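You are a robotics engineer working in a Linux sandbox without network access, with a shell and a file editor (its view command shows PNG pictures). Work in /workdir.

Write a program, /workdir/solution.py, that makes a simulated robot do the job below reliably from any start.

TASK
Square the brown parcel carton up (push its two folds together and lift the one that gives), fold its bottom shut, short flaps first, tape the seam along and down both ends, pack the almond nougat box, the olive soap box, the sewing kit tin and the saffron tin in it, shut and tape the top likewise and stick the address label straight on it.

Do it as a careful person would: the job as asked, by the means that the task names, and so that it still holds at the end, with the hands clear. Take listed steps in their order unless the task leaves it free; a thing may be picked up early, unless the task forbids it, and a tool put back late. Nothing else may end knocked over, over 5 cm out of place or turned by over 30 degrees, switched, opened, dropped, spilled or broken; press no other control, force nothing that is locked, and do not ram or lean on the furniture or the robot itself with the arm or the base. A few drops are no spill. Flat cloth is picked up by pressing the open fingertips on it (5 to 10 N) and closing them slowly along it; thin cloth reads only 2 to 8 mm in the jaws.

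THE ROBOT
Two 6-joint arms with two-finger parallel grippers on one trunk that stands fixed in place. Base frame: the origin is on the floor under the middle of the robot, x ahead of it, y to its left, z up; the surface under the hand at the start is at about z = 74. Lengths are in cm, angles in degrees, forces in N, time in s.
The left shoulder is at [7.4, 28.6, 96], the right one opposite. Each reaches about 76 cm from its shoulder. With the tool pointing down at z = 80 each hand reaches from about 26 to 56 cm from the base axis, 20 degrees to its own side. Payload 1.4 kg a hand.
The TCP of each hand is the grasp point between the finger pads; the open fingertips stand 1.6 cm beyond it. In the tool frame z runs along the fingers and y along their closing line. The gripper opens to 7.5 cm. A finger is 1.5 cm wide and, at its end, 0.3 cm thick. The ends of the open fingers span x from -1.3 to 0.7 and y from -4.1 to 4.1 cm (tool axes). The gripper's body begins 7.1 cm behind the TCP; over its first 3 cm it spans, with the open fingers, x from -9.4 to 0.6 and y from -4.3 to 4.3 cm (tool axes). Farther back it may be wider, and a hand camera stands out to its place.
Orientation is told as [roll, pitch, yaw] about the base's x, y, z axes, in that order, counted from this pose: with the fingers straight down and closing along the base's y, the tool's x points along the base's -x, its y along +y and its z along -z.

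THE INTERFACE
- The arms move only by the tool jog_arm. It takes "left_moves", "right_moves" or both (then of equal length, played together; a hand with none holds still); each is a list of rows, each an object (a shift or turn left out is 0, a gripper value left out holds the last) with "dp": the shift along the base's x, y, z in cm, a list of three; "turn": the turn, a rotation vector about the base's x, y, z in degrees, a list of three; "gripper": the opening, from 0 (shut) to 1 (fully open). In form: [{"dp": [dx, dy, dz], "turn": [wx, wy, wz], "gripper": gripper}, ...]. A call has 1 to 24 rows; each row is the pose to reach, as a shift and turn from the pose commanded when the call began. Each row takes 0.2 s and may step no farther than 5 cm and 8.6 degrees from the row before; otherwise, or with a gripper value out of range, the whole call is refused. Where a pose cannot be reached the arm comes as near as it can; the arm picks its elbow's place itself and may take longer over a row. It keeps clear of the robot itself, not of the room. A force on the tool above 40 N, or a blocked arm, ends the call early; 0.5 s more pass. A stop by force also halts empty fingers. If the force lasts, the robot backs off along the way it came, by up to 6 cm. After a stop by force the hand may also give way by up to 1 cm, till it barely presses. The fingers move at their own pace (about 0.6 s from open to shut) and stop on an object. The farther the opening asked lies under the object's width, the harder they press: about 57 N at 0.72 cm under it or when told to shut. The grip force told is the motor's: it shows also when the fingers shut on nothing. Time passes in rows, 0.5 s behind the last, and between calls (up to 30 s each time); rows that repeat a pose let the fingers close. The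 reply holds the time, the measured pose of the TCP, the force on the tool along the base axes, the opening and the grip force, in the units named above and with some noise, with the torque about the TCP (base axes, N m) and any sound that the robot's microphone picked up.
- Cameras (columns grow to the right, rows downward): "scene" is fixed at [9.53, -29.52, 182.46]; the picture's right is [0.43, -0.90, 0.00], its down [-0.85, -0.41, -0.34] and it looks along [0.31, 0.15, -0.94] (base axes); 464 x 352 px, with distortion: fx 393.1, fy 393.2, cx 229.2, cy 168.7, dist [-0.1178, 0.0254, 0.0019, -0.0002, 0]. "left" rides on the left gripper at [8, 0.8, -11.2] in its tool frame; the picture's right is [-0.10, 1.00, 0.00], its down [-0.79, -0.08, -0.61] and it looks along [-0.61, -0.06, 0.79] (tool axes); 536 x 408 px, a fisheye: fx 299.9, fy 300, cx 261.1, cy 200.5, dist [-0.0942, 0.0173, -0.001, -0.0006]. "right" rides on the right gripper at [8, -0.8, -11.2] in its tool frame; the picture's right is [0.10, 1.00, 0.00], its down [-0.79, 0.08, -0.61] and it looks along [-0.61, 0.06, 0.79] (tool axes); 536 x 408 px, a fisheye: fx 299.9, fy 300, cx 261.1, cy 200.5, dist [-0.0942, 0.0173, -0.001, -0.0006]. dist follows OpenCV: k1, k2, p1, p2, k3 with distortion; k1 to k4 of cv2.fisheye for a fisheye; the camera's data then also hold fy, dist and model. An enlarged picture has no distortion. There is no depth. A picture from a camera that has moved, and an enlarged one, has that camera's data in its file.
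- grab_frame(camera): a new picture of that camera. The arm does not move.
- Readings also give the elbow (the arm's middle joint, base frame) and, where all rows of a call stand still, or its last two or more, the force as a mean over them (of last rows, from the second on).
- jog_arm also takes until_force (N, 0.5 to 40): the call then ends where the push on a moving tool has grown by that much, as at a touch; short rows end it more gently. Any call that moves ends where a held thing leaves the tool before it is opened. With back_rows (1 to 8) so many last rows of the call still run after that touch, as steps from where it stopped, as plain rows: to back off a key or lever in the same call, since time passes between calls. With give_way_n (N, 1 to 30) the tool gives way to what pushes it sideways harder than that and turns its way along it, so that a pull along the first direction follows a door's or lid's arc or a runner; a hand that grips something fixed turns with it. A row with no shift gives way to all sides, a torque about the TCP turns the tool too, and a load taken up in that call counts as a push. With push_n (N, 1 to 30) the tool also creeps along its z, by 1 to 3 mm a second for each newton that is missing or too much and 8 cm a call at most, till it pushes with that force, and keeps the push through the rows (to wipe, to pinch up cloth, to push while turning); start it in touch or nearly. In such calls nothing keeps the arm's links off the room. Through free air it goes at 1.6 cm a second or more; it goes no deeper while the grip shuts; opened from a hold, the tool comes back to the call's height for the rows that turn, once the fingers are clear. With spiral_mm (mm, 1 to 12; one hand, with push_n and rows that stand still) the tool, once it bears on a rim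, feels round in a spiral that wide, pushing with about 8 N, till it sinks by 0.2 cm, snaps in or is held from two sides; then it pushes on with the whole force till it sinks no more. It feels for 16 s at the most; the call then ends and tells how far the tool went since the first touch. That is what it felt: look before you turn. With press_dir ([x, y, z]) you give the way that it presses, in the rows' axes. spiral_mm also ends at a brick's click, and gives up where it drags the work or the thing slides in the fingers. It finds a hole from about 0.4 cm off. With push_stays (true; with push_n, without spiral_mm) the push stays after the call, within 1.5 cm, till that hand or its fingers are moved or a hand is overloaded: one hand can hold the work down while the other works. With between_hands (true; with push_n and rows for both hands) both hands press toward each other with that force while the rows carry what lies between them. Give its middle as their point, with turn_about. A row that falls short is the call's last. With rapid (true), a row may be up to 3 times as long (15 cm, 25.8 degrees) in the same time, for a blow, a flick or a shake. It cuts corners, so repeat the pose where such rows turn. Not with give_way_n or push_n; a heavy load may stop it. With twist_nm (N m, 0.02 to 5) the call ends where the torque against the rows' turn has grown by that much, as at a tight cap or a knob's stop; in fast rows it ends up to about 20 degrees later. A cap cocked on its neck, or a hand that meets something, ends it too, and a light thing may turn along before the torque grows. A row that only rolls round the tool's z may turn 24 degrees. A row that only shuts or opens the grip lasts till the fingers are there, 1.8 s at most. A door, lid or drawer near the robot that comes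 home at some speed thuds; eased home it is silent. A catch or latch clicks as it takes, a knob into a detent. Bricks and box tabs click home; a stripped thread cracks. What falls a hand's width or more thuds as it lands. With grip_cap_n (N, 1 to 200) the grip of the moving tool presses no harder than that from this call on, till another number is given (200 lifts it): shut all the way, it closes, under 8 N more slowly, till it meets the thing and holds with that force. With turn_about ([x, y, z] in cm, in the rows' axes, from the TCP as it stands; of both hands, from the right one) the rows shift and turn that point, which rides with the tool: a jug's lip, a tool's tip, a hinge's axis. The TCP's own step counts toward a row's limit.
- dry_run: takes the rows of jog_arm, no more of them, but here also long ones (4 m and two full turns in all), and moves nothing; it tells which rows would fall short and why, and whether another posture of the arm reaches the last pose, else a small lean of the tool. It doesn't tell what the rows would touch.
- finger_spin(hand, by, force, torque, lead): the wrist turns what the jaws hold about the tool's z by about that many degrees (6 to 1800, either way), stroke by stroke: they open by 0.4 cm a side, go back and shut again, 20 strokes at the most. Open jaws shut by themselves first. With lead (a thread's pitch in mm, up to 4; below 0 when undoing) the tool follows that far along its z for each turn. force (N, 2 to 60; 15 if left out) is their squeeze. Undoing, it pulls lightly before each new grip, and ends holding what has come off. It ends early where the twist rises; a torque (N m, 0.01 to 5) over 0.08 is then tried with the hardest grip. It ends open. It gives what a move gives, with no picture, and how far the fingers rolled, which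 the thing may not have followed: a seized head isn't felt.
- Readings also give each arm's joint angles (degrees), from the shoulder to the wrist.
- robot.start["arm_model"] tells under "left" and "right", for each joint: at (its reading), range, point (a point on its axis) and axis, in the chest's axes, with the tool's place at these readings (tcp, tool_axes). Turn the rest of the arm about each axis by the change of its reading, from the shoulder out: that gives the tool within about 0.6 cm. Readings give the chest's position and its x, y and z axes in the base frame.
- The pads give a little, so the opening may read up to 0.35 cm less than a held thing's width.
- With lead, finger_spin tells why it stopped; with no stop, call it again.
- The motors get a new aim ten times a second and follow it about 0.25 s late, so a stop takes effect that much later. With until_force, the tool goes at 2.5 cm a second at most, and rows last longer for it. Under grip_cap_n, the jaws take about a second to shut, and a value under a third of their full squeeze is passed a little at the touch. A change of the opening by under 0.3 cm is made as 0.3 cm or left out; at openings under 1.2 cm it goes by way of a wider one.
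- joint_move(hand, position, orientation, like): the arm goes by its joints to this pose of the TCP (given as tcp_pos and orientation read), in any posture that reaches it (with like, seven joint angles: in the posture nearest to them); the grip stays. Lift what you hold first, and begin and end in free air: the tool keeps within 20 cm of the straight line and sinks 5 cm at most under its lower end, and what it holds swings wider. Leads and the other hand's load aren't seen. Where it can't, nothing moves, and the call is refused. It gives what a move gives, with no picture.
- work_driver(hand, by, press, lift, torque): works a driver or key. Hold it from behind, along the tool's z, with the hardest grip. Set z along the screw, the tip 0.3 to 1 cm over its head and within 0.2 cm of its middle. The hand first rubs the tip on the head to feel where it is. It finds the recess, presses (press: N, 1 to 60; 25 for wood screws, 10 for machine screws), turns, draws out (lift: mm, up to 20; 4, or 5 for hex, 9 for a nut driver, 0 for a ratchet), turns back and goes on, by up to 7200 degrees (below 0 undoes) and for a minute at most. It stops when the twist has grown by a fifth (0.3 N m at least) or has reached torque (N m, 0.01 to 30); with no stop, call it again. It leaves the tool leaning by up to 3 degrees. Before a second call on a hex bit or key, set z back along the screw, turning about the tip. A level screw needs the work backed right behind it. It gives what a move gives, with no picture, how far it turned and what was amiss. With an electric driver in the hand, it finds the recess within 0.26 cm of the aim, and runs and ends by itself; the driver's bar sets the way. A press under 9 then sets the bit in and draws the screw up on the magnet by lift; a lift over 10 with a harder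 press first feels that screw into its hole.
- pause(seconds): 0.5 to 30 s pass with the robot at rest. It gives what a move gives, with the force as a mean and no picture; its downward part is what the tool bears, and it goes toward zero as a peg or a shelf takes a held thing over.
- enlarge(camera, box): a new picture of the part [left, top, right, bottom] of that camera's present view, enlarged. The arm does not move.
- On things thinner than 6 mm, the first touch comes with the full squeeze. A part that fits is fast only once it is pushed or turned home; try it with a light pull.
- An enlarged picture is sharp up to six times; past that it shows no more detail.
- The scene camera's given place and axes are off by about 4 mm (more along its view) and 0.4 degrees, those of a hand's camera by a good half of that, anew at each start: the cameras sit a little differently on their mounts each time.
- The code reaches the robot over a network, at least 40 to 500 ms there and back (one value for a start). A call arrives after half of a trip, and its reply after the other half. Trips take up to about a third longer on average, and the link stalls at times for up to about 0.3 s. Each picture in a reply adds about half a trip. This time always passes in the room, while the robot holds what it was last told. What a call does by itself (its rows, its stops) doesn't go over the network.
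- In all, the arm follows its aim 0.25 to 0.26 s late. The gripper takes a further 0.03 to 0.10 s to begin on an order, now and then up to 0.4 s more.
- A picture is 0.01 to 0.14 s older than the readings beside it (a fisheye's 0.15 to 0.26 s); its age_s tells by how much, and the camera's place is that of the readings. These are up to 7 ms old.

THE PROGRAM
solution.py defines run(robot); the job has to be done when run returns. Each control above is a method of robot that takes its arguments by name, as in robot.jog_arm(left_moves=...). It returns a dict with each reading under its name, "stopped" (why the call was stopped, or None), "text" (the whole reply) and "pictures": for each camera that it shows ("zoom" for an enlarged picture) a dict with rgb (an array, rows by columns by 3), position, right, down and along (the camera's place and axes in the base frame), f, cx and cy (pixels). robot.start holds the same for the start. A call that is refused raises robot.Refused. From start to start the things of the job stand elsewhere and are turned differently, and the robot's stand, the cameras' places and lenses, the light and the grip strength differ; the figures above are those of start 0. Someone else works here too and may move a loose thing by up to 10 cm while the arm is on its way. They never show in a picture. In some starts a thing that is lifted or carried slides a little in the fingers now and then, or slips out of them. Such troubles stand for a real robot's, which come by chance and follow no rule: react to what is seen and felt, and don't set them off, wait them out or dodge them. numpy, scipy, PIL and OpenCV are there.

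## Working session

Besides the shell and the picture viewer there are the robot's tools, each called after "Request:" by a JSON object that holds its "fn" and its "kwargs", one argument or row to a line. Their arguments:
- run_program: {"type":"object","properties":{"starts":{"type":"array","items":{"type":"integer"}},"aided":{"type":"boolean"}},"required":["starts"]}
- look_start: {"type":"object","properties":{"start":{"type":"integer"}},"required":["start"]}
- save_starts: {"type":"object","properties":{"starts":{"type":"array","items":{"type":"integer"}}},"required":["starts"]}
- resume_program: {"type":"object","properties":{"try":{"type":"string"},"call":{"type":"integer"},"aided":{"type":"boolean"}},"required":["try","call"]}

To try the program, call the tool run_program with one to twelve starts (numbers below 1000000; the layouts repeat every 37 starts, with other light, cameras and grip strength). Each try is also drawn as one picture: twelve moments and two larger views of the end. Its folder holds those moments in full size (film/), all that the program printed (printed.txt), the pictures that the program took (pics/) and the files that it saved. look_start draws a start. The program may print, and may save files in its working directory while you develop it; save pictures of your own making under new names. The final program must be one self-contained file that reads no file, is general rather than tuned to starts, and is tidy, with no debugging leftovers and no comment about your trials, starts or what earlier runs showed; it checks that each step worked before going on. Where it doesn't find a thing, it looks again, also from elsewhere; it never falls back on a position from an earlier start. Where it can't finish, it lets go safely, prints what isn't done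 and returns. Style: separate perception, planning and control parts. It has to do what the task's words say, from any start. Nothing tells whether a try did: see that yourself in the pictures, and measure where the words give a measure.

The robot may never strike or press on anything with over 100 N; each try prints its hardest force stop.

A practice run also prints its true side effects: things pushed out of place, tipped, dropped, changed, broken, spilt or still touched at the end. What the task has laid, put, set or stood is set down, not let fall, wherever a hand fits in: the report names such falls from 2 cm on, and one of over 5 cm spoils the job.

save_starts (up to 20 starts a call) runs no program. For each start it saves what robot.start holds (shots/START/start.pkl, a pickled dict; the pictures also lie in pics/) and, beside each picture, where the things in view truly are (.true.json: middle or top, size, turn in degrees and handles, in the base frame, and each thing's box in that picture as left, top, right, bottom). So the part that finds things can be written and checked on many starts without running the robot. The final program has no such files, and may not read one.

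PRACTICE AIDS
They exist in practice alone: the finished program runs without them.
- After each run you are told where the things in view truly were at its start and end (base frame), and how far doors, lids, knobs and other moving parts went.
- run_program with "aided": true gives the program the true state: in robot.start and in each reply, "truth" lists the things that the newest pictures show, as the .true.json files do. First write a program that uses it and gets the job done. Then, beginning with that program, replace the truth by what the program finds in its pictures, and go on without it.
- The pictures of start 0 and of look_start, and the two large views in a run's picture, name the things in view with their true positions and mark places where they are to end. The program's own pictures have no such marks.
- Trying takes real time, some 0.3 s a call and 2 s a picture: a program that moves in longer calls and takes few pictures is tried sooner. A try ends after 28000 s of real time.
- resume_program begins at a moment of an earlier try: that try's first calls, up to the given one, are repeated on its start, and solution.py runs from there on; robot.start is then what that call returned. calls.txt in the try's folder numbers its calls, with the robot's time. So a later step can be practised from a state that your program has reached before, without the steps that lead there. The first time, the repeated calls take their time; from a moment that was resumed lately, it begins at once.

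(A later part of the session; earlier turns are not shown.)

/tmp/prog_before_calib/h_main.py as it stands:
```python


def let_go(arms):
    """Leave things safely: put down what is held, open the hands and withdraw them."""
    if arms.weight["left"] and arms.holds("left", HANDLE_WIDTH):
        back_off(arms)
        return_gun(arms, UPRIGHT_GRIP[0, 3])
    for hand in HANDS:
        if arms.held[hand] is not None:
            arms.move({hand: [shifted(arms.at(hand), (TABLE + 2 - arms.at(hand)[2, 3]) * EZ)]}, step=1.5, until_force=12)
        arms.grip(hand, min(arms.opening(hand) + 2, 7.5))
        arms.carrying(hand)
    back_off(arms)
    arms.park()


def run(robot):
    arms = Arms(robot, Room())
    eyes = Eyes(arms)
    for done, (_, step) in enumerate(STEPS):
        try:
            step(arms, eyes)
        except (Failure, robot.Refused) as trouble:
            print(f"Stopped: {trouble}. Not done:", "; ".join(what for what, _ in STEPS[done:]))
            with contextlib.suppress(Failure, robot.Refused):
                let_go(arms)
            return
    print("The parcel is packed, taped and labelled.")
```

```bash
cd /workdir && cat prog/g_job.py | sed -n 1,350p
```

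```text
# ======================================================================================
# The job, step by step
# ======================================================================================

# --------------------------------------------------------------------------------------
# Squaring up
# --------------------------------------------------------------------------------------

def pop(arms, eyes, place, firmness):
    """Push the folds together, lift the right one and push on till the carton gives. Returns its left fold, or None."""
    room = arms.room
    stays = False
    for attempt in range(4):
        flat = room.poses["flat"]
        offset = plan_fold_hold(room, flat)
        arms.travel(beside_folds(flat, offset, 7), grip=dict.fromkeys(HANDS, 0))
        if stays or attempt == 3:
            break
        stays = eyes.flat_stays()
    yaw, left, place = yaw_of(flat[:3, 0]), apply(flat, (offset, FLAT / 2, 0)), place + offset * EX
    clear = left + max(TRUNK_FRONT + 2 - apply(flat, (-WALL / 2 - FLAP, -FLAT / 2, 0))[0], 0) * flat[:3, 0]

    def held(share, force, lift, leans, first=clear):
        turned, at = yaw * (1 - share), first + share * (place - first)
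        return squeezing(at, at + FLAT * unit(FLAT * heading(turned - 90) + lift * EZ), force, turned, leans, (2, 2 * (lift == 0)))

    arms.move(together([beside_folds(flat, offset, z) for z in (1.5, 0.7, 0, -0.7)]), step=1.5)
    slope = 14 + 4 * firmness
    for way in ([held(0, 0, 0, (0, 0), left), held(0, 9, 0, (0, 4), left)], [held(0, 9, 0, (0, 8)), held(0, 9, 3, (0, slope))],
                [held(share, 9, 7, (29 * share ** 2, slope)) for share in (0, 0.25, 0.5, 0.75, 1)]):
        arms.move(together(way), step=1.5, turn=4.0)
        if abs(arms.span() - FLAT) > 3:
            bears = arms.aim["right"][1, 3] - arms.at("right")[1, 3] > 0.9 and arms.fingertip("right")[2] > TABLE + 2
            return vec(*arms.fingertip("left")[:2], TABLE) if bears and abs(yaw) < 8 and 34 < arms.span() < FLAT else None
    widest = arms.span() + 0.06 * 9
    for force, leans in ((14, (33, 6)), (17, (38, -2)), (20, (42, -8)), (23, (45, -12)), (26, (47, -15)), (29, (49, -18)), (32, (51, -18))):
        stop = arms.move(together([held(1, force, 7.5, leans)]), step=2.0, turn=5.0, hold=0)
        width = arms.span() + 0.06 * force
        if stop or arms.span() < 36:
            break
        if width < widest - 0.6:
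            return place
        widest = max(widest, width)
    return None


def press_over(arms, left, first, seconds):
    """Press the tube's corner well past square and hold it there, since the creases spring back."""
    arms.move({"right": [unfolding(left, angle, 0)["right"] for angle in range(first, 151, 5)]}, step=2)
    arms.wait(seconds)
    back = [unfolding(left, angle, 0)["right"] for angle in range(140, 79, -10)]
    arms.move({"right": back + [shifted(back[-1], (0, -8, 6))]}, step=2)


def square_up(arms, eyes):
    room = arms.room
    make_room(arms, eyes)
    start, end = squaring_places(room)
    for attempt in range(4):
        left = pop(arms, eyes, start, attempt)
        if left is not None:
            break
        arms.move({hand: [shifted(arms.at(hand), 5 * EZ)] for hand in HANDS})
        eyes.flat()
    else:
        raise Failure("the flat carton does not give")
    room.take("flat")
    forces = [(28, 18), (33, 10), (40, 6), (50, 4)] + [(angle, 3 if angle < 90 else 1.5) for angle in range(55, 101, 5)]
    shift = vec(np.clip(left[0], end[0] - 3, end[0] + 3), *end[1:]) - left
    arms.move(together([unfolding(left + np.clip((angle - 50) / 45, 0, 1) * shift, angle, force) for angle, force in forces]), step=2)
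    left = left + shift
    off = shifted(arms.aim["left"], (0, 4, 2))
    arms.move({"left": [off, shifted(off, (-2, 5, 8)), pose((34, end[1] + 24, 97), down(0, 0, -20))]}, hold=0)
    press_over(arms, left, 105, 25)
    room.carton = Carton((end[0], end[1] - LONG / 2, 0, 0))
    for attempt in range(3):
        eyes.carton()
        corner = 90 - room.carton.skew
        if corner > 89.5 or attempt == 2:
            break
        left = vec(*room.carton.place[:2], TABLE) + (LONG + SHORT * cosd(corner)) / 2 * EY
        arms.travel({"right": shifted(unfolding(left, corner, 0)["right"], (0, -5, 3))})
        press_over(arms, left, int(corner), 45)
    if not 80 < corner < 105:
        raise Failure("the carton does not stay square")


# --------------------------------------------------------------------------------------
# Moving the carton
# --------------------------------------------------------------------------------------

def carry(arms, place):
    """Pinch the far flap, raise the carton by it if it lies, and stand it at this place."""
    room, lying = arms.room, arms.room.carton.place[3] < 45
    cartons = glide(room.carton, place, 10 if lying else 5)
    before, *way, after = plan_carry(room, cartons)
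    lifted = [arms.bearing("right", shifted(T, 0.8 * EZ), [(1.2 * EZ, carton.T[:3, 3])]) for T, carton in zip(way, cartons)]
    arms.travel({"right": before}, grip={"right": 6.0})
    arms.move({"right": way[:1]}, step=1.5)
    if lying:
        arms.grip("right", 0, 4, hold=6)
        if arms.opening("right") < 0.15:
            arms.grip("right", 6.0)
            arms.move({"right": [before]})
            return
        arms.move({"right": lifted[1:4]}, step=1.2, turn=4.0)
    arms.grip("right", 0, 35, hold=5)
    arms.move({"right": lifted[3 * lying:]}, step=2.0, turn=4.0)
    arms.move({"right": [shifted(way[-1], -0.3 * EZ)]}, step=0.6)
    room.carton = cartons[-1]
    arms.grip("right", 3.5)
    arms.move({"right": [after]})


def stand_at(arms, eyes, place, leeway=1.0):
    for attempt in range(4):
        astray = arms.room.carton.place - place
        if max(np.hypot(*astray[:2]), abs(astray[2]) / 2) < leeway + 0.5 * attempt and astray[3] == 0:
            return
        carry(arms, place - (attempt > 0) * 0.5 * np.clip(astray, -3, 3) * (1, 1, 1, 0))
        eyes.carton()
    if arms.room.carton.place[3] < 45:
        raise Failure("the carton does not stand up")


def swing_over(arms, aside):
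    """Lift the carton between two fingertips, this far off its middle, so that it swings over; set it down on its side."""
    room, first = arms.room, arms.room.carton
    last = Carton(first.place * (1, 1, 0.5, 0) + (4, 0, 0, 0), 0, 90)
    last = last.moved(free_place(room, last, 2.5))
    start, end = apply(first.T, (-aside, 0, 0.2)), apply(last.T, (aside, 0, -0.2))
    aloft = vec(*end[:2], TABLE + 21)
    hold = plan_end_holds(room, [(start, first), (aloft, last), (end, last)])
    arms.travel(hold(start, first.yaw, 0, 3), grip=dict.fromkeys(HANDS, 0))
    arms.move(together([hold(start, first.yaw, force) for force in (0, 7, 15)] + [hold(start + 1.5 * EZ, first.yaw, 15)]),
              step=1.0, turn=3, grip_cap_n=200)
    if abs(arms.span() - LONG) > 2:
        arms.move(together([hold(start, first.yaw, 0), hold(start, first.yaw, 0, 4)]), step=1.2, turn=3)
    else:
        arms.move(together([hold(aloft + 0.7 * (start - aloft) * (1, 1, 0), first.yaw, 15), hold(aloft, last.yaw, 15)]), step=1.2, hold=3)
        arms.move(together([hold(end + 3 * EZ, last.yaw, 15), hold(end, last.yaw, 15)]), step=1.0)
        arms.move(together([hold(end, last.yaw, 0), hold(end, last.yaw, 0, 3)]), step=1.2, turn=3)
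        room.carton = last


def lay_down(arms, eyes):
    for aside in (5.0, 4.5, 5.5, 5.0):
        swing_over(arms, aside)
        if not eyes.bottom_up(eyes.carton()) and arms.room.carton.lower:
            return
        settle(arms, eyes, 1.5)
    raise Failure("the carton does not swing over")


def slide(arms, eyes, place):
    """Slide the carton, once it is stiff, to this place between two fingertips."""
    room = arms.room
    stations = [(apply(carton.T, (0, 0, 1.5)), carton) for carton in glide(room.carton, place, 5)]
    hold, way = plan_end_holds(room, stations[::2]), [(middle, carton.yaw) for middle, carton in stations]
    arms.travel(hold(*way[0], 0, 3), grip=dict.fromkeys(HANDS, 0))
    arms.move(together([hold(*way[0], 0)] + [hold(*station, 9) for station in way]), step=1.2, turn=3, hold=2, grip_cap_n=200)
    arms.move(together([hold(*way[-1], 0), hold(*way[-1], 0, 3)]), step=1.2, turn=3)
    room.carton = room.carton.moved(place)
    eyes.carton()


def settle(arms, eyes, leeway):
    """Slide the carton back to the work spot if it has strayed and has less room where it is."""
    room = arms.room
    spot, spares = work_spot(room, room.carton.lower), Workplace(room, room.carton.lower).spares
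    for attempt in range(2):
        astray = room.carton.place - spot
        cramped = min(spares(room.carton.place)) < min(*spares(spot), 1.0) - leeway / 2
        if max(np.hypot(*astray[:2]), abs(astray[2]) / 2.5) < (1 + attempt / 2) * leeway * (1 if cramped else 2.5):
            return
        slide(arms, eyes, spot)


def turn_parcel(arms, eyes):
    """Slide the parcel round till its seam runs across."""
    room = arms.room
    for attempt in range(2):
        if abs(room.carton.yaw) > 12:
            slide(arms, eyes, free_place(room, room.carton.moved(room.carton.place * (1, 1, 0, 1)), 4) + (0, 0, 5, 0))


# --------------------------------------------------------------------------------------
# Folding
# --------------------------------------------------------------------------------------

SHORT_FLAPS, LONG_FLAPS = dict(left="left", right="right"), dict(left="near", right="far")
OUTSIDE, TWISTED, SPRING_BACK = -27, 50, 0.6
SHORT_REST, LONG_REST = 95, 53  # the angles to which folded flaps spring back


class Folding:
    """Bends two opposite flaps in, one with each hand."""

    def __init__(self, arms, sides, last):
        self.arms, self.sides, self.carton = arms, sides, arms.room.carton
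        self.rests = {hand: self.carton.upper[side] or -5 for hand, side in sides.items()}
        first = OUTSIDE + max(0, min(self.rests.values()))
        self.styles = plan_creasing(arms.room, sides, first, last)
        arms.travel({hand: self.bending(hand, first) for hand in HANDS}, grip=dict.fromkeys(HANDS, 0))

    def bending(self, hand, angle):
        side = self.sides[hand]
        return creasing(self.carton, hand, side, self.styles[hand], angle, crease_force(side, angle, self.rests[hand]))

    def backed(self, hand, angle):
        """Commands with which one hand bends its flap and the other takes that push up, low on its own."""
        backer = other(hand)
        push = crease_force(self.sides[hand], angle, self.rests[hand]) * cosd(angle)
        stands = self.rests[backer] + 1.5 * push
        return {hand: self.bending(hand, angle),
                backer: creasing(self.carton, backer, self.sides[backer], self.styles[backer], stands, push / cosd(stands), True)}

    def break_creases(self):
        for hand in HANDS[::-1]:
            angles = [angle for angle in (-18, -5, 4, 12, 20, 30, 40, 50, 60) if angle > self.rests[hand] - 16]
            self.arms.move(together([self.backed(hand, angle) for angle in angles]), step=1.2, turn=4.0)
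            self.rests[hand] = 30
            self.arms.move(together([self.backed(hand, angle) for angle in (45, 30, 20)]), step=1.5, turn=4.0, hold=0)

    def bend(self, first, last, hands=HANDS):
        self.arms.move({hand: [self.bending(hand, angle) for angle in range(first, last + 1, 10)] for hand in hands},
                       step=1.2, turn=4.0)
        self.carton.upper.update({self.sides[hand]: last for hand in hands})

    def let_go(self, rest, hands=HANDS):
        self.rests.update(dict.fromkeys(hands, rest))
        ways = {hand: [self.bending(hand, angle) for angle in range(self.carton.upper[self.sides[hand]] - 10, rest - 26, -10)]
                for hand in hands}
        self.arms.move({hand: way + [shifted(way[-1], 3 * EZ)] for hand, way in ways.items()}, step=2.5)
        self.carton.upper.update({self.sides[hand]: rest for hand in hands})


def fold_long_flaps(arms, eyes):
    for attempt in range(3):
        settle(arms, eyes, 1.5)
        folding = Folding(arms, LONG_FLAPS, 100)
        folding.bend(20, 100)
        arms.wait(8)
        folding.let_go(LONG_REST)
        if eyes.flaps_stay(("near", "far"), LONG_REST):
            return settle(arms, eyes, 1.0)
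    raise Failure("the long flaps do not stay folded")


def twist_in(arms, eyes, hand, side, last):
    """Pinch a flap and turn it in till its crease has given. Unlike a push, that neither shifts nor flattens the carton."""
    room, torque = arms.room, 2.25 * (LONG + SHORT - SIDES[side][1])
    for deeper in (0, 1, 1.5):
        carton = room.carton
        grip = plan_twisting(room, hand, side, last, arms.body(other(hand)).at(arms.at(other(hand))))
        grip = (*grip[:2], grip[2] - deeper, grip[3])
        arms.travel({hand: twisting(carton, hand, side, grip, 0, off=6)}, grip={hand: 4.5})
        arms.move({hand: [twisting(carton, hand, side, grip, 0)]}, step=1.5)
        arms.grip(hand, 0, 200, hold=4)
        pinched = arms.holds(hand, CARD)
        if pinched:
            arms.move({hand: [twisting(carton, hand, side, grip, angle, torque) for angle in np.linspace(10, last, 5)]}, step=1.2, turn=4.0, hold=8)
            pinched, carton.upper[side] = arms.holds(hand, CARD), round(SPRING_BACK * last)
            arms.move({hand: [twisting(carton, hand, side, grip, carton.upper[side])]}, step=1.2, turn=4.0)
        arms.grip(hand, 2.5)
        arms.move({hand: [twisting(carton, hand, side, grip, carton.upper[side], off=6)]})
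        if pinched:
            return
        carton.upper[side] = 0
        eyes.carton(hand)
    raise Failure(f"the {side} flap slips from the fingers")


def start_short_flaps(arms, eyes):
    for side in ("right", "left"):
        twist_in(arms, eyes, "left", side, 45)
        eyes.carton()
    if arms.room.carton.lower:
        settle(arms, eyes, 1.5)
    folding = Folding(arms, SHORT_FLAPS, 140)
    folding.break_creases()
    return folding


def fold_bottom(arms, eyes):
    stand_at(arms, eyes, work_spot(arms.room, 0), 2.5)
    folding = start_short_flaps(arms, eyes)
    for attempt in range(3):
        folding.bend(20, 140)
        arms.wait(8)
        folding.let_go(SHORT_REST)
        if eyes.flaps_stay(("left", "right"), SHORT_REST):
            break
        folding = Folding(arms, SHORT_FLAPS, 140)
    else:
        raise Failure("the short flaps do not stay folded")
    for side in ("far", "near"):
        twist_in(arms, eyes, "right", side, TWISTED)
        eyes.carton()
    fold_long_flaps(arms, eyes)


def fold_top(arms, eyes):
    """The goods keep the left short flap from being folded over, so a finger holds it under the long ones."""
    room = arms.room
    eyes.carton()
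    folding = start_short_flaps(arms, eyes)
    folding.bend(20, 110)
    folding.bend(120, 140, ["right"])
    arms.wait(10)
    folding.let_go(SHORT_REST, ["right"])
    style = plan_holding(room, TWISTED)
    for side in ("far", "near"):
        arms.move({"left": [holding(room.carton, style, 7)]}, step=1.2, turn=4.0)
        eyes.carton("right")
        twist_in(arms, eyes, "right", side, TWISTED)
    free = shifted(holding(room.carton, style), 2 * EZ)
    arms.move({"left": [free, shifted(free, 4 * EZ + 3 * room.carton.outward("left"))]}, step=2)
    room.carton.upper["left"] = 90
    eyes.carton()
    fold_long_flaps(arms, eyes)


# --------------------------------------------------------------------------------------
# Taping
# --------------------------------------------------------------------------------------

def hover(arms, eyes, hand, name, plan, opening):
    """Bring a hand over a thing and look at it, from there or else from afar, till the thing is where it was thought to be."""
    confirmed = False
    for attempt in range(6):
        expected, (above, at) = arms.room.poses[name], plan()
        arms.travel({hand: above}, grip={hand: opening})
        seen = eyes.close_look(hand, name)
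        if seen is None and confirmed:
            return above, at
        if seen is None:
            arms.park()
            confirmed = np.less(apart(expected, eyes.find(name)), (1.5, 8)).all()
        elif np.less(apart(expected, seen), (1.5, 8)).all():
            return seen @ inv(expected) @ above, seen @ inv(expected) @ at
    raise Failure(f"the {name} does not stay in sight")


def pick(arms, eyes, hand, name, plan, opening, width, force):
    """Close a hand on a thing, which may be moved up to the last. Returns the poses above it and at it."""
    for attempt in range(5):
        above, at = hover(arms, eyes, hand, name, plan, opening)
```

```bash
cd /workdir && cat prog/g_job.py | sed -n 351,700p; cat prog/h_main.py
```

```text
        expected = arms.room.poses[name]
        arms.move({hand: [above, at]}, step=1.5, hold=2, until_force=20)
        seen = eyes.close_look(hand, name)
        slack = (opening - width) / 2 + 0.3
        if arms.at(hand)[2, 3] < at[2, 3] + 0.9 and (seen is None or np.less(apart(expected, seen), (1 + slack, 14)).all()):
            arms.grip(hand, 0, force, hold=5)
            if arms.holds(hand, width):
                arms.room.put(name, expected)
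                return above, at
            arms.grip(hand, opening)
        arms.move({hand: [above]})
    raise Failure(f"the {name} does not come into the hand")


def make_room(arms, eyes):
    """Slide the gun aside a little if it lies too near to where the carton will stand."""
    room, shift = arms.room, plan_gun_shift(arms.room)
    if shift is None:
        return
    first = room.poses["gun"]
    above, at = pick(arms, eyes, "left", "gun", lambda: plan_gun_hold(room, -7), 5.5, HANDLE_WIDTH, 40)
    shift = shift * (apart(first, room.poses["gun"])[0] < 2)
    arms.move({"left": [shifted(at, shift)]}, step=0.7, hold=2)
    arms.grip("left", 5.5)
    arms.move({"left": [shifted(above, shift)]})
    room.put("gun", shifted(room.poses["gun"], shift))
    eyes.close_look("left", "gun")


def take_gun(arms, eyes):
    """Take the gun lightly by the end of its handle, let it swing down as the hand tips up, and clamp it. Returns the grip."""
    room = arms.room
    arms.park("right")
    at = pick(arms, eyes, "left", "gun", lambda: plan_gun_hold(room, SWING_HOLD), 5.5, HANDLE_WIDTH, 15)[1]
    (x, y, _), first_lean = at[:3, 3], math.degrees(math.atan2(at[0, 2], -at[2, 2]))
    lay = room.take("gun")
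    if room.gun_home is None or apart(lay, room.gun_home)[0] > 5:
        room.gun_home = lay
    way = [at_handle(vec(x + share * (54 - x), y, z), yaw_of(lay[:3, 0]), max(lean, first_lean), force) for share, z, lean, force in
           ((0, 82, 0, 2), (0.1, 91, 10, 2), (0.3, 99, 30, 3), (0.5, 106, 55, 4), (0.8, 111, 90, 4), (1, 116, 118, 4))]
    arms.move({"left": way[:3]}, step=1.5, turn=4)
    arms.carrying("left", weight=(GUN_WEIGHT, np.zeros(3)))
    arms.move({"left": way[3:]}, step=1.5, turn=4, hold=3)
    arms.grip("left", 0, 200, hold=3)
    if not arms.holds("left", HANDLE_WIDTH):
        arms.carrying("left")
        room.put("gun", lay)
        return None
    grip = eyes.gun_grip(UPRIGHT_GRIP, 5)
    arms.carrying("left", placed(inv(grip), GUN_BODY), (GUN_WEIGHT, apply(inv(grip), GUN_MIDDLE)))
    if eyes.gun_hangs(grip):
        return grip
    return_gun(arms, eyes, grip)
    return None


def return_gun(arms, eyes, grip):
    """Let the gun swing part of the way back in the fingers, stand its nose on the table and lay it down."""
    home = shifted(arms.room.gun_home, (-0.7, 0.7, 0))  # the nose skids a little as the gun comes down
    yaw, nose = yaw_of(home[:3, 0]), apply(home, (15.3, 0, -GUN_HEIGHT / 2))
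    y = apply(home, HANDLE)[1]

    def hanging(x, z, lean):
        return at_handle(vec(x, y, z), yaw, lean, GUN_WEIGHT)

    def lowering(tilt, lean, force, up=0.0):
        return at_handle(apply(turn_about(nose, home[:3, 1], tilt), handle) + up * EZ, yaw, lean, force)

    arms.travel({"left": pose((52, y, 114), down(yaw, 95))})
    arms.carrying("left")
    arms.grip("left", 0, 15, hold=3)
    arms.move({"left": [hanging(48, 108, 60)]}, step=1.5, turn=4, hold=0)
    for force in (15, 11, 8):
        arms.move({"left": [hanging(45, 106, 28)]}, step=1.5, turn=4, hold=3, grip={"left": 0}, grip_cap_n=force)
        arms.grip("left", 0, 200, hold=3)
        grip = eyes.gun_grip(pose(grip[:3, 3], rot(EY, 38)), 14)
        bend = 180 - rotvec(grip[:3, :3])[1]
        if bend < 151:
            break
    handle, tilt = apply(home, (grip[0, 3] - 0.5, HANDLE[1], 0)), np.clip(bend - 74, 60, 70)
    arms.move({"left": [lowering(tilt, bend - tilt, 6, 5), lowering(tilt, bend - tilt, 1)]}, step=1.5, turn=4, hold=2)
    arms.move({"left": [lowering(54, bend - tilt - 10, -1), lowering(45, 45, -1)]}, step=1.5, turn=4, grip={"left": 0}, grip_cap_n=18)
    arms.move({"left": [lowering(tilt, lean, 0) for tilt, lean in ((35, 24), (25, 8), (12, 0), (0, 0))]}, step=1.5, turn=4, hold=2)
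    arms.grip("left", 5.5)
    arms.move({"left": [at_handle(handle + 8 * EZ, yaw)]})
    arms.room.put("gun", arms.room.gun_home)


class Taping:
    """Runs the gun in the left hand along the seam while the right hand holds the carton."""

    def __init__(self, arms, eyes, grip):
        self.arms, self.eyes, self.carton = arms, eyes, arms.room.carton
        self.grip, self.aside = grip, 0.0
        self.across, self.ahead = self.carton.T[:3, 0], -self.carton.T[:3, 1]

    def astray(self, station):
        """From where the roller should be to where it is, by the arm's readings."""
        return apply(self.arms.at("left") @ inv(self.grip), ROLLER) - apply(seam_station(self.carton, *station)[0], ROLLER)

    def roll(self, stations, **options):
        way = [shifted(rolling(self.carton, self.grip, *station), self.aside * self.across) for station in stations]
        self.arms.move({"left": way}, **{"step": 1.0, "turn": 4.0, "hold": 0, **options})
        return self.astray(stations[-1])

    def lay(self, stations, **options):
        """Roll on, steering back to the seam."""
        astray = self.roll(stations, **options)
        if np.linalg.norm(astray) > 3.5:
            raise Failure("the tape gun has left the seam")
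        self.aside -= 0.7 * astray @ self.across
        return astray

    def line_up(self, station, bias=0.0):
        for attempt in range(3):
            beside = self.roll([station], step=1.5, hold=1) @ self.across - bias
            if abs(beside) < 0.25:
                break
            self.aside -= beside

    def sight(self, swing, height=None):
        """Learn from the scene camera how far the gun has swung across the seam."""
        seen, tool = self.eyes.sight_roller(self.grip, swing, height), self.arms.at("left")
        if seen is not None:
            roller = apply(tool @ inv(self.grip), ROLLER)
            lever = np.cross(tool[:3, 1], roller - tool[:3, 3]) @ self.across
            self.grip = self.grip @ pose(R=rot(EY, -math.degrees((seen - roller) @ self.across / lever)))

    def feel(self, station, outward, give):
        """Learn the same from a face that the roller bears on. The arm gives way somewhat more than it reads."""
        error = np.clip(self.astray(station) @ outward + give, -1.5, 1.5)
        self.grip = inv(shifted(self.arms.at("left") @ inv(self.grip), -error * outward)) @ self.arms.at("left")

    def first_wall(self):
        self.roll([ABOVE_FIRST], step=2.0, hold=3)
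        self.grip = self.eyes.gun_grip(self.grip, 0.5)
        self.sight(2.5)
        self.line_up(BEFORE_FIRST, 0.3)
        self.roll([ON_FIRST], hold=1)
        self.feel(ON_FIRST, -self.ahead, 0.7)
        self.lay(UP_FIRST_WALL[:1])

    def mount_top(self, farther):
        """Come over the corner and set the roller down just beyond it. Returns whether it stays on top."""
        way, (along, *rest) = UP_FIRST_WALL[1:], ONTO_TOP
        aim = along = along + farther
        for attempt in range(3):
            short = along - aim - self.roll(way + [(aim, *rest, 0, 1.6)], hold=1) @ self.ahead
            aim, way = aim + short, []
            if abs(short) < 0.4:
                break
        return self.roll([(aim - short, *rest, 6)], hold=1)[2] > -1.8

    def begin(self):
        self.roll([OVER_FIRST], step=2.5, hold=2)
        self.sight(5)
        for farther in (0, 0.7, 1.4):
            self.first_wall()
            if self.mount_top(farther):
                return
        raise Failure("the roller does not get onto the carton")

    def last_wall(self):
        self.feel(SECOND_HALF[-1], EZ, 0.35)
        self.roll(OFF_TOP)
        self.line_up(BEFORE_LAST)
        self.lay(DOWN_LAST_WALL)
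        self.roll(CUT, step=2)

    def run(self):
        arms, carton = self.arms, self.carton
        arms.travel({"left": seam_station(carton, *OVER_FIRST)[0] @ self.grip})
        seam, edge = plan_taping(arms.room, carton.shut(), self.grip)
        arms.travel({"right": seam_hold(carton, *seam, 0, 8.5)}, grip={"right": 7.5})
        arms.move({"right": [seam_hold(carton, *seam, force, off) for force, off in ((0, 5), (8, 3.5), (12, 0))]}, step=1.2)
        arms.room.carton = carton.shut()
        self.begin()
        self.lay([MIDWAY])
        self.feel(MIDWAY, EZ, 0.35)
        arms.move({"right": [seam_hold(carton, *seam, 0, 0), seam_hold(carton, *seam, 0, 3)]}, step=2, hold=0)
        arms.move({"right": [edge_hold(carton, *edge, force, off) for force, off in ((0, 3), (0, 0), (12, 0))]}, step=2, grip={"right": 0})
        for station in SECOND_HALF:
            self.sight(2.5, carton.T[2, 3] + TOP + ROLLER_RADIUS)
            self.lay([station])
        self.last_wall()

    def withdraw(self):
        """Raise the roller from wherever it is, bring the gun back over the carton and take the right hand away."""
        arms = self.arms
        gun = inv(self.carton.T) @ arms.at("left") @ inv(self.grip)
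        (_, y, z), tilt = apply(gun, ROLLER), math.degrees(math.asin(gun[1, 0]))
        if z < TOP + 6:
            self.roll([(-y, 0, ON_TOP, share * tilt, 0, height) for share, height in ((0.7, max(z - TOP, 0) + 1), (0.3, 8))], step=2)
        self.roll([WITHDRAWN], step=3)
        arms.move({"right": [shifted(arms.at("right"), up * EZ) for up in (0.5, 4.5)]})
        arms.park("right")


def tape_seam(arms, eyes):
    for attempt in range(4):
        grip = take_gun(arms, eyes)
        if grip is None:
            continue
        taping = Taping(arms, eyes, grip)
        try:
            taping.run()
        except Failure as trouble:
            print("Taping broke off:", trouble)
        taping.withdraw()
        if arms.holds("left", HANDLE_WIDTH):
            return_gun(arms, eyes, taping.grip)
        arms.carrying("left")
        taped = eyes.taped()
        arms.park()
        eyes.find("gun")
        if taped:
            return
        settle(arms, eyes, 1.0)
    raise Failure("the tape does not cover the seam")


def back_off(arms):
    """Lift both hands from whatever they touch."""
    for hand in HANDS[::-1]:
        arms.move({hand: [arms.bearing(hand, shifted(arms.at(hand), up * EZ)) for up in (0, 8)]}, step=1.5)
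    arms.park("right")


# --------------------------------------------------------------------------------------
# Packing and labelling
# --------------------------------------------------------------------------------------

def turn_over(arms, eyes):
    lay_down(arms, eyes)
    stand_at(arms, eyes, work_spot(arms.room, 90), 6)
    settle(arms, eyes, 1.0)


def pack(arms, eyes, name):
    room, (width, length, _) = arms.room, GOODS[name]
    for attempt in range(3):
        above, at = pick(arms, eyes, "right", name, lambda: plan_fetching(room, name), 7.5, width, 14)
        arms.carrying("right", placed(inv(at) @ room.take(name), np.array([(0, y, 0, width / 2) for y in (1 - length / 2, 0, length / 2 - 1)])))
        stow = stowing(room.carton, *SLOTS[name])
        arms.move({"right": [above]}, step=1.5)
        if arms.holds("right", width):
            arms.travel({"right": stow[0]})
        if arms.holds("right", width):
            arms.move({"right": stow[1:]}, step=1.5, hold=2)
            arms.grip("right", width + 1.1)
            arms.carrying("right")
            arms.move({"right": stow[-2::-1]}, step=2)
            if eyes.packed(name) or not eyes.astray(name):
                return
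        else:
            arms.carrying("right")
            if not eyes.astray(name):
                arms.travel({"right": stow[0]}, grip={"right": 7.5})
                if eyes.packed(name):
                    return
                eyes.find(name)
    raise Failure(f"the {name} does not get into the carton")


def aim_label(arms, eyes, place, hold):
    """Hold the label over its place. Returns where to aim so that it comes to lie there; None if it is not in sight."""
    arms.travel({"left": laying(place, *hold, 10)})
    motion = eyes.held_label(shifted(place, arms.fingertip("left") - apply(place, (1.5 - LABEL[0] / 2, 0, 0))))
    return None if motion is None else inv(motion) @ place


def take_label(arms, eyes):
    """Peel the label off its feeder and hold it over the parcel. Returns its place there, the aim, and the grip and tilt for laying it."""
    room = arms.room
    for attempt in range(3):
        arms.travel({"left": plan_viewing(room, "left", room.poses["label"][:3, 3], 22)}, grip={"left": 4.5})
        if eyes.close_look("left", "label") is None:
            arms.park()
            eyes.find("label")
            continue
        label = room.poses["label"]
        grip, tilt, (side, *lay) = plan_labelling(room)
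        pinch = shifted(label_grip(label, *grip, *tilt), 0.9 * EZ + 0.5 * attempt * label[:3, 0])
        arms.travel({"left": shifted(pinch, -4 * label[:3, 0])})
        arms.move({"left": [pinch]}, step=1, hold=2)
        arms.grip("left", 0, 200, hold=4)
        arms.move({"left": [shifted(pinch, up * EZ - back * label[:3, 0]) for up, back in ((1.5, 1), (5, 1), (11, 0))]}, step=0.8)
        place, hold = label_place(room.carton, side), (*grip, *lay)
        aim = aim_label(arms, eyes, place, hold)
        if aim is not None or not eyes.shows("label"):
            return place, place if aim is None else aim, hold
    raise Failure("the label does not come off its feeder")


def lay_label(arms, place, aim, hold, force):
    """Lay the label down from its far end, hold that end with the right hand, let go of the other and press it on all over."""
    R = plan_smoothing(arms.room, place, arms.body("left").at(laying(aim, *hold, 1.2)))
    arms.travel({"right": smoothing(place, R, 9, 0, 0, 6)}, grip={"right": 0})
    arms.move({"left": [laying(aim, *hold, height) for height in (10, 7, 5.5, 4, 2.5, 1.2)]}, step=0.5, hold=2)
    arms.move({"right": [smoothing(place, R, 3.5, 0, *press) for press in ((0, 3), (0, 0), (force, 0))]}, step=1.5, hold=2)
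    arms.grip("left", 0.9)
    arms.move({"left": [shifted(arms.aim["left"], up * EZ - back * place[:3, 0]) for up, back in ((0, 4), (5, 7))]}, step=0.7)
    arms.park("left")
    spots = [(0, 0), (-4.2, 0), (-4.2, 2.6), (0, 2.6), (4.2, 2.6), (4.2, -2.6), (0, -2.6), (-4.2, -2.6)]
    arms.move({"right": [smoothing(place, R, 3.5, 0, 0, 2)] + [
        smoothing(place, R, *spot, *press) for spot in spots for press in ((0, 2), (0, 0), (7, 0), (7, 0), (0, 0), (0, 2))]}, step=1.5)


def stick_label(arms, eyes):
    turn_parcel(arms, eyes)
    arms.park("right")
    place, aim, hold = take_label(arms, eyes)
    for force in (8, 11, 14):
        lay_label(arms, place, aim, hold, force)
        eyes.carton()
        stuck = eyes.stuck_label(place)
        arms.park()
        if stuck is not None:
            break
        arms.grip("left", 0, 200, hold=4)
        aim = aim_label(arms, eyes, place, hold)
        if aim is None:
            break
    if stuck is None or abs(wrap(yaw_of(stuck[:3, 0]) - arms.room.carton.yaw, 90)) > 8:
        raise Failure("the label does not lie straight on the parcel")


STEPS = [("look the table over", lambda arms, eyes: eyes.survey()), ("square the carton up", square_up),
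         ("fold the bottom shut", fold_bottom), ("tape the bottom", tape_seam), ("turn the carton over", turn_over),
         *[(f"pack the {name}", lambda arms, eyes, name=name: pack(arms, eyes, name)) for name in GOODS],
         ("fold the top shut", fold_top), ("tape the top", tape_seam), ("stick the label on", stick_label)]


def let_go(arms, eyes):
    """Leave things safely: put down what is held, open the hands and withdraw them."""
    if arms.weight["left"] and arms.holds("left", HANDLE_WIDTH):
        back_off(arms)
        return_gun(arms, eyes, UPRIGHT_GRIP)
    for hand in HANDS:
        if arms.held[hand] is not None:
            arms.move({hand: [shifted(arms.at(hand), (TABLE + 2 - arms.at(hand)[2, 3]) * EZ)]}, step=1.5, until_force=12)
        arms.grip(hand, min(arms.opening(hand) + 2, 7.5))
        arms.carrying(hand)
    back_off(arms)
    arms.park()


def run(robot):
    arms = Arms(robot, Room())
    eyes = Eyes(arms)
    for done, (_, step) in enumerate(STEPS):
        try:
            step(arms, eyes)
        except (Failure, robot.Refused) as trouble:
            print(f"Stopped: {trouble}. Not done:", "; ".join(what for what, _ in STEPS[done:]))
            with contextlib.suppress(Failure, robot.Refused):
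                let_go(arms, eyes)
            return
    print("The parcel is packed, taped and labelled.")
```

```bash
cd /workdir && grep -n "^TOP\|^LONG\|TOP =\|CARD =\|^WALL\|^FLAP\|SWING_HOLD" prog/*.py; sed -n '/^class Carton/,/^def /p' prog/b_things.py; sed -n '/^def plan_viewing/,/^def /p' prog/d_*.py; cat dev/log.py
```

```text
prog/b_things.py:27:LONG, SHORT, WALL, FLAP, CARD, FLAT = 24.35, 17.35, 10.1, 8.5, 0.35, 41.2
prog/b_things.py:28:TOP, END = WALL / 2 + CARD, (LONG + CARD) / 2
prog/d_strokes.py:294:SWING_HOLD = -10.7  # held here, the handle's end clears the gripper as the gun swings
prog/d_strokes.py:324:OFF_TOP = [(END + 0.6, 0, ON_TOP, 44, 0, 0.5), (END, -1.5, LAST_WALL, 41, 0, 2)]
prog/d_strokes.py:391:        self.fetching = Body("left", 5.5).at(at_gun(room.poses["gun"], SWING_HOLD, 5))[:-len(ELBOW_GUARD)]
prog/g_job.py:384:    at = pick(arms, eyes, "left", "gun", lambda: plan_gun_hold(room, SWING_HOLD), 5.5, HANDLE_WIDTH, 15)[1]
class Carton:
    """The squared carton. Its frame lies amid the walls, y along the long ones, z along the tube.

    place is (x, y, yaw, tilt): at tilt 0 it lies with its +z end to the robot, at 90 it stands.
    upper and lower hold how far the flaps at its +z and -z ends are folded in (90: shut),
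    skew by how much the tube falls short of square."""

    def __init__(self, place, upper=0.0, lower=0.0, skew=0.0):
        self.place, self.lower, self.skew = vec(*place), lower, skew
        self.upper = dict(upper) if isinstance(upper, dict) else dict.fromkeys(SIDES, upper)
        x, y, self.yaw, tilt = self.place
        height = (SHORT + CARD) / 2 * cosd(tilt) + (TOP if lower else WALL / 2 + FLAP) * sind(tilt)
        self.T = pose((x, y, TABLE + height), rot(EZ, self.yaw) @ rot(EY, tilt - 90))

    def moved(self, place):
        return Carton(place, self.upper, self.lower, self.skew)

    def folded(self, **angles):
        return Carton(self.place, {**self.upper, **angles}, self.lower, self.skew)

    def shut(self):
        return Carton(self.place, 90, self.lower)

    def outward(self, side):
        return self.T[:3, :3] @ SIDES[side][0]

    def flap_frame(self, side, angle, end=1):
        """Frame on a flap's crease: z along the flap, x out of its outer face."""
        out, across = SIDES[side]
        x, z = out * cosd(angle) + end * EZ * sind(angle), end * EZ * cosd(angle) - out * sind(angle)
        axes, shear = np.column_stack([x, np.cross(z, x), z]), rot(EZ, -self.skew)
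        if side in ("near", "far"):
            return self.T @ pose(shear @ out * across / 2 + end * EZ * TOP, axes)
        return self.T @ pose(out * across / 2 + end * EZ * WALL / 2, shear @ axes)

    def blocks(self, without=()):
        found = []
        for side, (out, across) in SIDES.items():
            width = LONG + SHORT - across
            found.append(block(self.flap_frame(side, 0) @ pose((0, 0, -WALL / 2)), (CARD, width, WALL)))
            flaps = [self.flap_frame(side, self.lower, -1)] + [self.flap_frame(side, self.upper[side])] * (side not in without)
            found += [block(frame @ pose((0, 0, FLAP / 2)), (CARD, width, FLAP)) for frame in flaps]
        return found


# The tape gun's frame has x from the handle to the roller and z along the roller.
ROLLER, ROLLER_RADIUS, ROLL, HANDLE = vec(14.1, -5.1, 0), 1.25, vec(3.7, 0.9, 0), vec(-9.0, -1.7, 0)
GUN_WEIGHT, GUN_MIDDLE, GUN_HEIGHT, HANDLE_WIDTH = 4.0, vec(2, 0, 0), 5.8, 2.2
GUN_BODY = np.array([(x, -1.7, 0, 1.6) for x in (-14, -11, -8, -5)] + [(9.5, -4, 0, 2.9)]
                    + [(3.7 + 3.4 * cosd(a), 0.9 + 3.4 * sind(a), z, 2.0) for a in range(0, 360, 45) for z in (-0.9, 0.9)])


def gun_blocks(gun):
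def plan_viewing(room, hand, target, distance, pitch=65, bearing=None):
    """A pose for looking at the target that the arm can take, from as near this pitch and bearing as may be."""
    obstacles = Obstacles(room.blocks())
    bearing = yaw_of(target - ARM_FOOT[hand]) if bearing is None else bearing
    options = [(abs(turn) / 60 + abs(steeper) / 30 + abs(pan) / 50, (bearing + turn, pitch + steeper, pan))
               for turn in (0, -15, 15, -30, 30, -45, 45) for steeper in (0, -10, 10, -20, -30) for pan in (0, -20, 20, -40, 40)]
    return viewing(target, distance, *best_of(Body(hand, 7.5), options, lambda view: [(viewing(target, distance, *view), obstacles)], 2.5)[0])


def plan_inspection(room, hand, balls, count=7):


# ---- development only: logging, truth, resuming ----
import pickle, traceback, time as _time
np.set_printoptions(suppress=True, linewidth=200, precision=2)
_LOG = open('log.txt', 'w')
def log(*a):
    print(*a, file=_LOG, flush=True)
def room_state(r):
    c = r.carton
    return dict(things=dict(r.things), poses=dict(r.poses), gun_home=r.gun_home, near_edge=r.near_edge, carton=None if c is None else (c.place.copy(), dict(c.upper), c.lower, c.skew))
def set_room(r, s):
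    r.things, r.poses, r.near_edge = dict(s['things']), dict(s['poses']), s['near_edge']
    r.gun_home = s.get('gun_home')
    r.carton = None if s['carton'] is None else Carton(*s['carton'])
def phase():
    st = [f.name for f in traceback.extract_stack()]
    return '/'.join([f for f in st if f not in ('<module>', 'call', 'play', 'move', 'grip', '<lambda>', 'run', '__init__', 'phase', '_run_module_as_main', 'outer', 'rep_carton', '<listcomp>', '_run_code')][-2:])
_Arms = Arms
class Arms(_Arms):
    def __init__(self, robot, room):
        super().__init__(robot, room)
        self.n = 0; self.views = []; self.pics = []; self.trace = []
        self.T = {}; self.merge()
    def merge(self):
        self.T.update(self.truth())
    def call(self, name, **k):
        r = super().call(name, **k); self.n += 1
        if r.get('pictures'): self.pics.append((self.n, list(r['pictures'])[0]))
        if r.get('heard') and r['heard'].replace('rip', '').strip(', '): log('  HEARD', self.n, phase(), r['heard'])
        if r.get('stopped'): log('  STOP', self.n, phase(), r['stopped'][:110])
        for key in r:
            if 'out of reach' in key: log('  SHORT', self.n, phase(), key[:5], r[key][:110])
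        return r
    def play(self, rows, grip=None, **o):
        s = super().play(rows, grip, **o)
        self.trace.append(dict(n=self.n, phase=phase(), t=self.state['time_s'], aim=dict(self.aim), at={h: self.at(h) for h in HANDS}, F={h: self.force(h) for h in HANDS},
                               opening={h: self.opening(h) for h in HANDS}, heard=list(self.heard), room=room_state(self.room), held=dict(self.held), weight=dict(self.weight)))
        return s
    def truth(self):
        return {t["name"].replace("brown parcel carton ", ""): t for t in self.state.get("truth", [])}
    def record(self, tag, **ctx):
        self.views.append(dict(tag=tag, n=self.n, pics=self.pics, truth=self.truth(), at={h: self.at(h) for h in HANDS}, opening={h: self.opening(h) for h in HANDS}, room=room_state(self.room), **ctx))
        self.pics = []
    def dump(self):
        pickle.dump(self.views, open('views.pkl', 'wb')); pickle.dump(self.trace, open('trace.pkl', 'wb'))
_route = route
def route(body, A, B, obstacles):
    nodes, lack = _route(body, A, B, obstacles)
    if lack > 1.0: log('  route lacks', body.hand, phase(), round(lack, 1), len(nodes))
    return nodes, lack

def true_carton(T, old):
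    """(place, corner, upper angles, lower angles) from the truth."""
    walls = [t for k, t in T.items() if k.endswith('wall')]
    F = [(k, vec(*t['pivot']), vec(*t['axis']), t['now']) for k, t in T.items() if k.endswith('flap')]
    if not F: return old.place, 90, {}, {}, -1, 0
    if walls: ax = vec(*walls[0]['axis'])
    else: ax = old.T[:3, 2]
    tilt = math.degrees(math.asin(min(1, abs(ax[2]))))
    model = Carton((*old.place[:3], 90 if tilt > 45 else 0), old.upper, old.lower)
    for it in range(3):
        pairs = []
        for k, p, a, now in F:
            short = k.split()[0] in ('left', 'right')
            c = [(np.linalg.norm(model.flap_frame(s, 0, e)[:3, 3] - p), s, e) for s in (('left', 'right') if short else ('near', 'far')) for e in (1, -1)]
            _, s, e = min(c); pairs.append((s, e, p, a, now))
        if tilt > 45: dy = np.mean([wrap(yaw_of(a) - yaw_of(model.flap_frame(s, 0, e)[:3, 1]), 180) for s, e, p, a, now in pairs])
        else: dy = wrap(yaw_of(ax) - model.yaw, 180)
        model = model.moved(model.place + (0, 0, dy, 0))
        d = np.mean([p - model.flap_frame(s, 0, e)[:3, 3] for s, e, p, a, now in pairs], axis=0)
        model = model.moved(model.place + (d[0], d[1], 0, 0))
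    w = (T.get('left wall') or T.get('right wall') or {}).get('now', 90)
    if tilt < 45 and 'inside' in T and not old.lower:
        c = T['inside']; p = np.r_[c['top'][:2], 0] + 4.5 * heading(model.yaw) - 8.6 * cosd(w) * heading(model.yaw + 90)
        if np.linalg.norm(p[:2] - model.place[:2]) < 3: model = model.moved((*p[:2], model.yaw, 0))
    return model.place, w, {s: round(now) for s, e, p, a, now in pairs if e == 1}, {s: round(now) for s, e, p, a, now in pairs if e == -1}, round(tilt), round(d[2], 1)
def true_gun(T, Y):
    t = T['red tape gun']; c = vec(*t['centre']); m = vec(*t['handles'][0]); d = c - m
    n = unit(np.cross(d, Y)); X = rot(n, -math.degrees(math.atan2(1.7, 9.4))) @ unit(d)
    return pose(c, np.column_stack([X, np.cross(n, X), n]))
def true_pose(T, name):
    if name == 'flat':
        c = T['inside']; yaw = c['yaw'] + 90
        return level(*(np.r_[c['top'][:2], 74] + 4.5 * heading(yaw) - 8.5 * heading(yaw + 90)), wrap(yaw, 180))
    t = T[{'gun': 'red tape gun', 'label': 'address label'}.get(name, name)]
    return level(*t['centre'], t['yaw'] + 90 * (name == 'label'))
def rollrep(a, tag, grip=None):
    a.look('scene'); T = a.truth(); s = ''; a.pics.pop()
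    tc = true_carton(T, a.room.carton); C = a.room.carton if tc is None else a.room.carton.moved(tc[0])
    if 'red tape gun' in T:
        G = inv(C.T) @ true_gun(T, a.at('left')[:3, 1]); r = apply(G, ROLLER)
        s = f's {-r[1]:.1f} n {r[0]:.1f} z {r[2] - TOP:.1f} g {math.degrees(math.asin(G[1, 0])):.0f} side {math.degrees(math.asin(G[0, 0])):.0f}'
    if grip is not None:
        G = inv(a.room.carton.T) @ a.at('left') @ inv(grip); r = apply(G, ROLLER)
        s += f' | read s {-r[1]:.1f} n {r[0]:.1f} z {r[2] - TOP:.1f} g {math.degrees(math.asin(G[1, 0])):.0f} side {math.degrees(math.asin(G[0, 0])):.0f}'
    log(f'  [{a.n}]', tag, s, '| box', None if tc is None else np.round(tc[0] - a.room.carton.place, 1)[:3], None if tc is None else [tc[2].get(k) for k in ('near', 'far')], *a.heard)
if globals().get('ROLLREP', False):
    _roll = Taping.roll
    def roll(self, stations, **o):
        r = _roll(self, stations, **o); rollrep(self.arms, str(tuple(round(float(v), 1) for v in stations[-1])), self.grip); return r
    Taping.roll = roll

CAL = []; _cal = calibrate_arms
def calibrate_arms(views, flat):
    r = _cal(views, flat); CAL.append((len(r[-1]), round(float(np.median(r[-1])), 2))); return r
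def r1(v): return np.round(np.asarray(v, float), 1).tolist()
def off_true(a, name, T):
    try: t = true_pose(a.truth(), name)
    except KeyError: return 'no truth'
    return f'err {r1((T - t)[:3, 3])} {wrap(yaw_of(T[:3, 0]) - yaw_of(t[:3, 0]), 360 if name == "gun" else 180):.0f}'
def watch(method, report):
    inner = getattr(Eyes, method)
    def outer(self, *args, **k):
        a = self.arms; before = dict(room=room_state(a.room), mounts=dict(self.mounts), bias=dict(BIAS), greys=dict(self.greys)); t0 = _time.process_time(); result = 'RAISED'
        try:
            result = inner(self, *args, **k); return result
        finally:
            keep = [x for x in args if not isinstance(x, Camera)]
            a.record(method, args=keep, result=None if isinstance(result, Camera) else result, before=before, phase=phase())
            try: text = result if isinstance(result, str) else report(a, self, before, result, *keep)
            except Exception as e: text = 'report failed ' + repr(e)
            if text is not None: log(f'  [{a.n}]', method, text, *([f'cpu {dt:.0f}'] if (dt := _time.process_time() - t0) > 8 else []))
    outer.__name__ = method; setattr(Eyes, method, outer)
def rep_carton(a, e, before, result, *hands):
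    new, old = a.room.carton, Carton(*before['room']['carton'])
    place, w, up, low, tilt, dz = true_carton(a.truth(), new)
    return f'{phase().split("/")[0]} {r1(new.place)} moved {r1((new.place - old.place)[:3])} err {r1((new.place - place)[:3])} corner {90 - new.skew:.0f}/{w} tilt {tilt} dz {dz} {up} {low if new.lower else ""}'
def rep_grip(a, e, before, g, *args):
    T = a.truth(); s = f'{r1(g[:3, 3])} {rotvec(g[:3, :3])[1]:.1f}'
    if 'red tape gun' not in T: return s
    tool = a.at('left'); G = true_gun(T, tool[:3, 1]); t = inv(G) @ tool
    return s + f' true {r1(t[:3, 3])} {rotvec(t[:3, :3])[1]:.1f} roller err {r1(apply(tool @ inv(g), ROLLER) - apply(G, ROLLER))}'
def rep_roller(a, e, before, seen, grip, *args):
    T = a.truth(); tool = a.at('left'); C = inv(a.room.carton.T)[:3, :3]; read = apply(tool @ inv(grip), ROLLER)
    if 'red tape gun' not in T: return 'no truth ' + ('None' if seen is None else f'{r1(C @ (seen - read))}')
    true = apply(true_gun(T, tool[:3, 1]), ROLLER)
    return f'read err {r1(C @ (read - true))} seen err ' + ('None' if seen is None else f'{r1(C @ (seen - true))}') + f' true n {apply(inv(a.room.carton.T), true)[0]:.1f}'
def rep_packed(a, e, before, result, name):
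    T, C = a.truth(), inv(a.room.carton.T)
    return f'{result} ' + str([(k.split()[1], r1(apply(C, T[k]['centre'])), T[k].get('tilt')) for k in GOODS if k in T and k not in a.room.things])
def rep_stuck(a, e, before, result, place):
    t = a.truth().get('address label'); C = a.room.carton
    return ('None' if result is None else f'{r1(apply(inv(C.T), result[:3, 3]))} {wrap(yaw_of(result[:3, 0]) - C.yaw, 90):.0f}') + ('' if not t else f" true {r1(apply(inv(C.T), t['centre']))} {wrap(t['yaw'] - C.yaw, 90):.0f} tilt {t['tilt']}")
seen_rep = lambda name: lambda a, e, before, T, *args: (n := name or args[-1]).split()[min(1, n.count(' '))] + (' UNSEEN' if T is None else f' {r1(T[:2, 3])} {yaw_of(T[:3, 0]):.0f} ' + off_true(a, n, T))
watch('find', seen_rep(None)); watch('flat', seen_rep('flat')); watch('close_look', seen_rep(None))
watch('calibrate', lambda a, e, *x: f"{[r1(BIAS[h][:6]) for h in HANDS]} flat {off_true(a, 'flat', a.room.poses['flat'])} scene {r1(apply(e.mounts['scene'], (42, 0, 74)) - (42, 0, 74))} {CAL}"); watch('bounds', lambda a, e, *x: f'edge {a.room.near_edge:.1f} leaflet {r1(a.room.things["leaflet"][0][0][:2, 3])}')
watch('goods', lambda a, e, *x: f'clutter {len(a.room.things["clutter"])}')
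watch('carton', rep_carton); watch('gun_grip', rep_grip); watch('sight_roller', rep_roller); watch('flat_stays', lambda a, e, b, r: str(r)); watch('packed', rep_packed); watch('stuck_label', rep_stuck)
watch('gun_hangs', lambda a, e, b, r, g: None if r else 'False')
for m in ('flaps_stay', 'shows', 'bottom_up', 'taped', 'astray'): watch(m, lambda a, e, before, result, *args: f'{args} {result}')
watch('held_label', lambda a, e, before, M, near: 'None' if M is None else f'{r1((M @ near - near)[:3, 3])} {r1(rotvec(M[:3, :3]))}')

def run(robot):
    arms = Arms(robot, Room()); eyes = Eyes(arms); first, last = 0, globals().get('LAST', 99); snaps = {}
    R = globals().get('RESUME')
    if R:
        first, arms.n, arms.aim, arms.rests = R['step'], R['n'], R['aim'], R['rests']; set_room(arms.room, R['room']); eyes.__dict__.update(R['eyes']); BIAS.update(R['bias'])
    try:
        for i, (what, step) in list(enumerate(STEPS))[first:last + 1]:
            snaps[i] = dict(step=i, n=arms.n, aim=dict(arms.aim), rests=dict(arms.rests), room=room_state(arms.room), eyes={k: v for k, v in eyes.__dict__.items() if k in ('mounts', 'greys')}, bias=dict(BIAS))
            pickle.dump(snaps, open('snaps.pkl', 'wb'))
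            log(f'== {i} {what} [{arms.n}] t{arms.state["time_s"]:.0f}')
            step(arms, eyes); arms.dump()
        i += 1
        snaps[i] = dict(step=i, n=arms.n, aim=dict(arms.aim), rests=dict(arms.rests), room=room_state(arms.room), eyes={k: v for k, v in eyes.__dict__.items() if k in ('mounts', 'greys')}, bias=dict(BIAS))
        pickle.dump(snaps, open('snaps.pkl', 'wb'))
        log(f'== done [{arms.n}] t{arms.state["time_s"]:.0f}')
    except Exception as e:
        log('FAILED', arms.n, repr(e), ' < '.join(f'{f.name}:{f.lineno}' for f in traceback.extract_tb(e.__traceback__)[::-1])); print('FAILED', what, repr(e))
        if isinstance(e, (Failure, robot.Refused)) and globals().get('LETGO'): let_go(arms, eyes)
    arms.dump()
```

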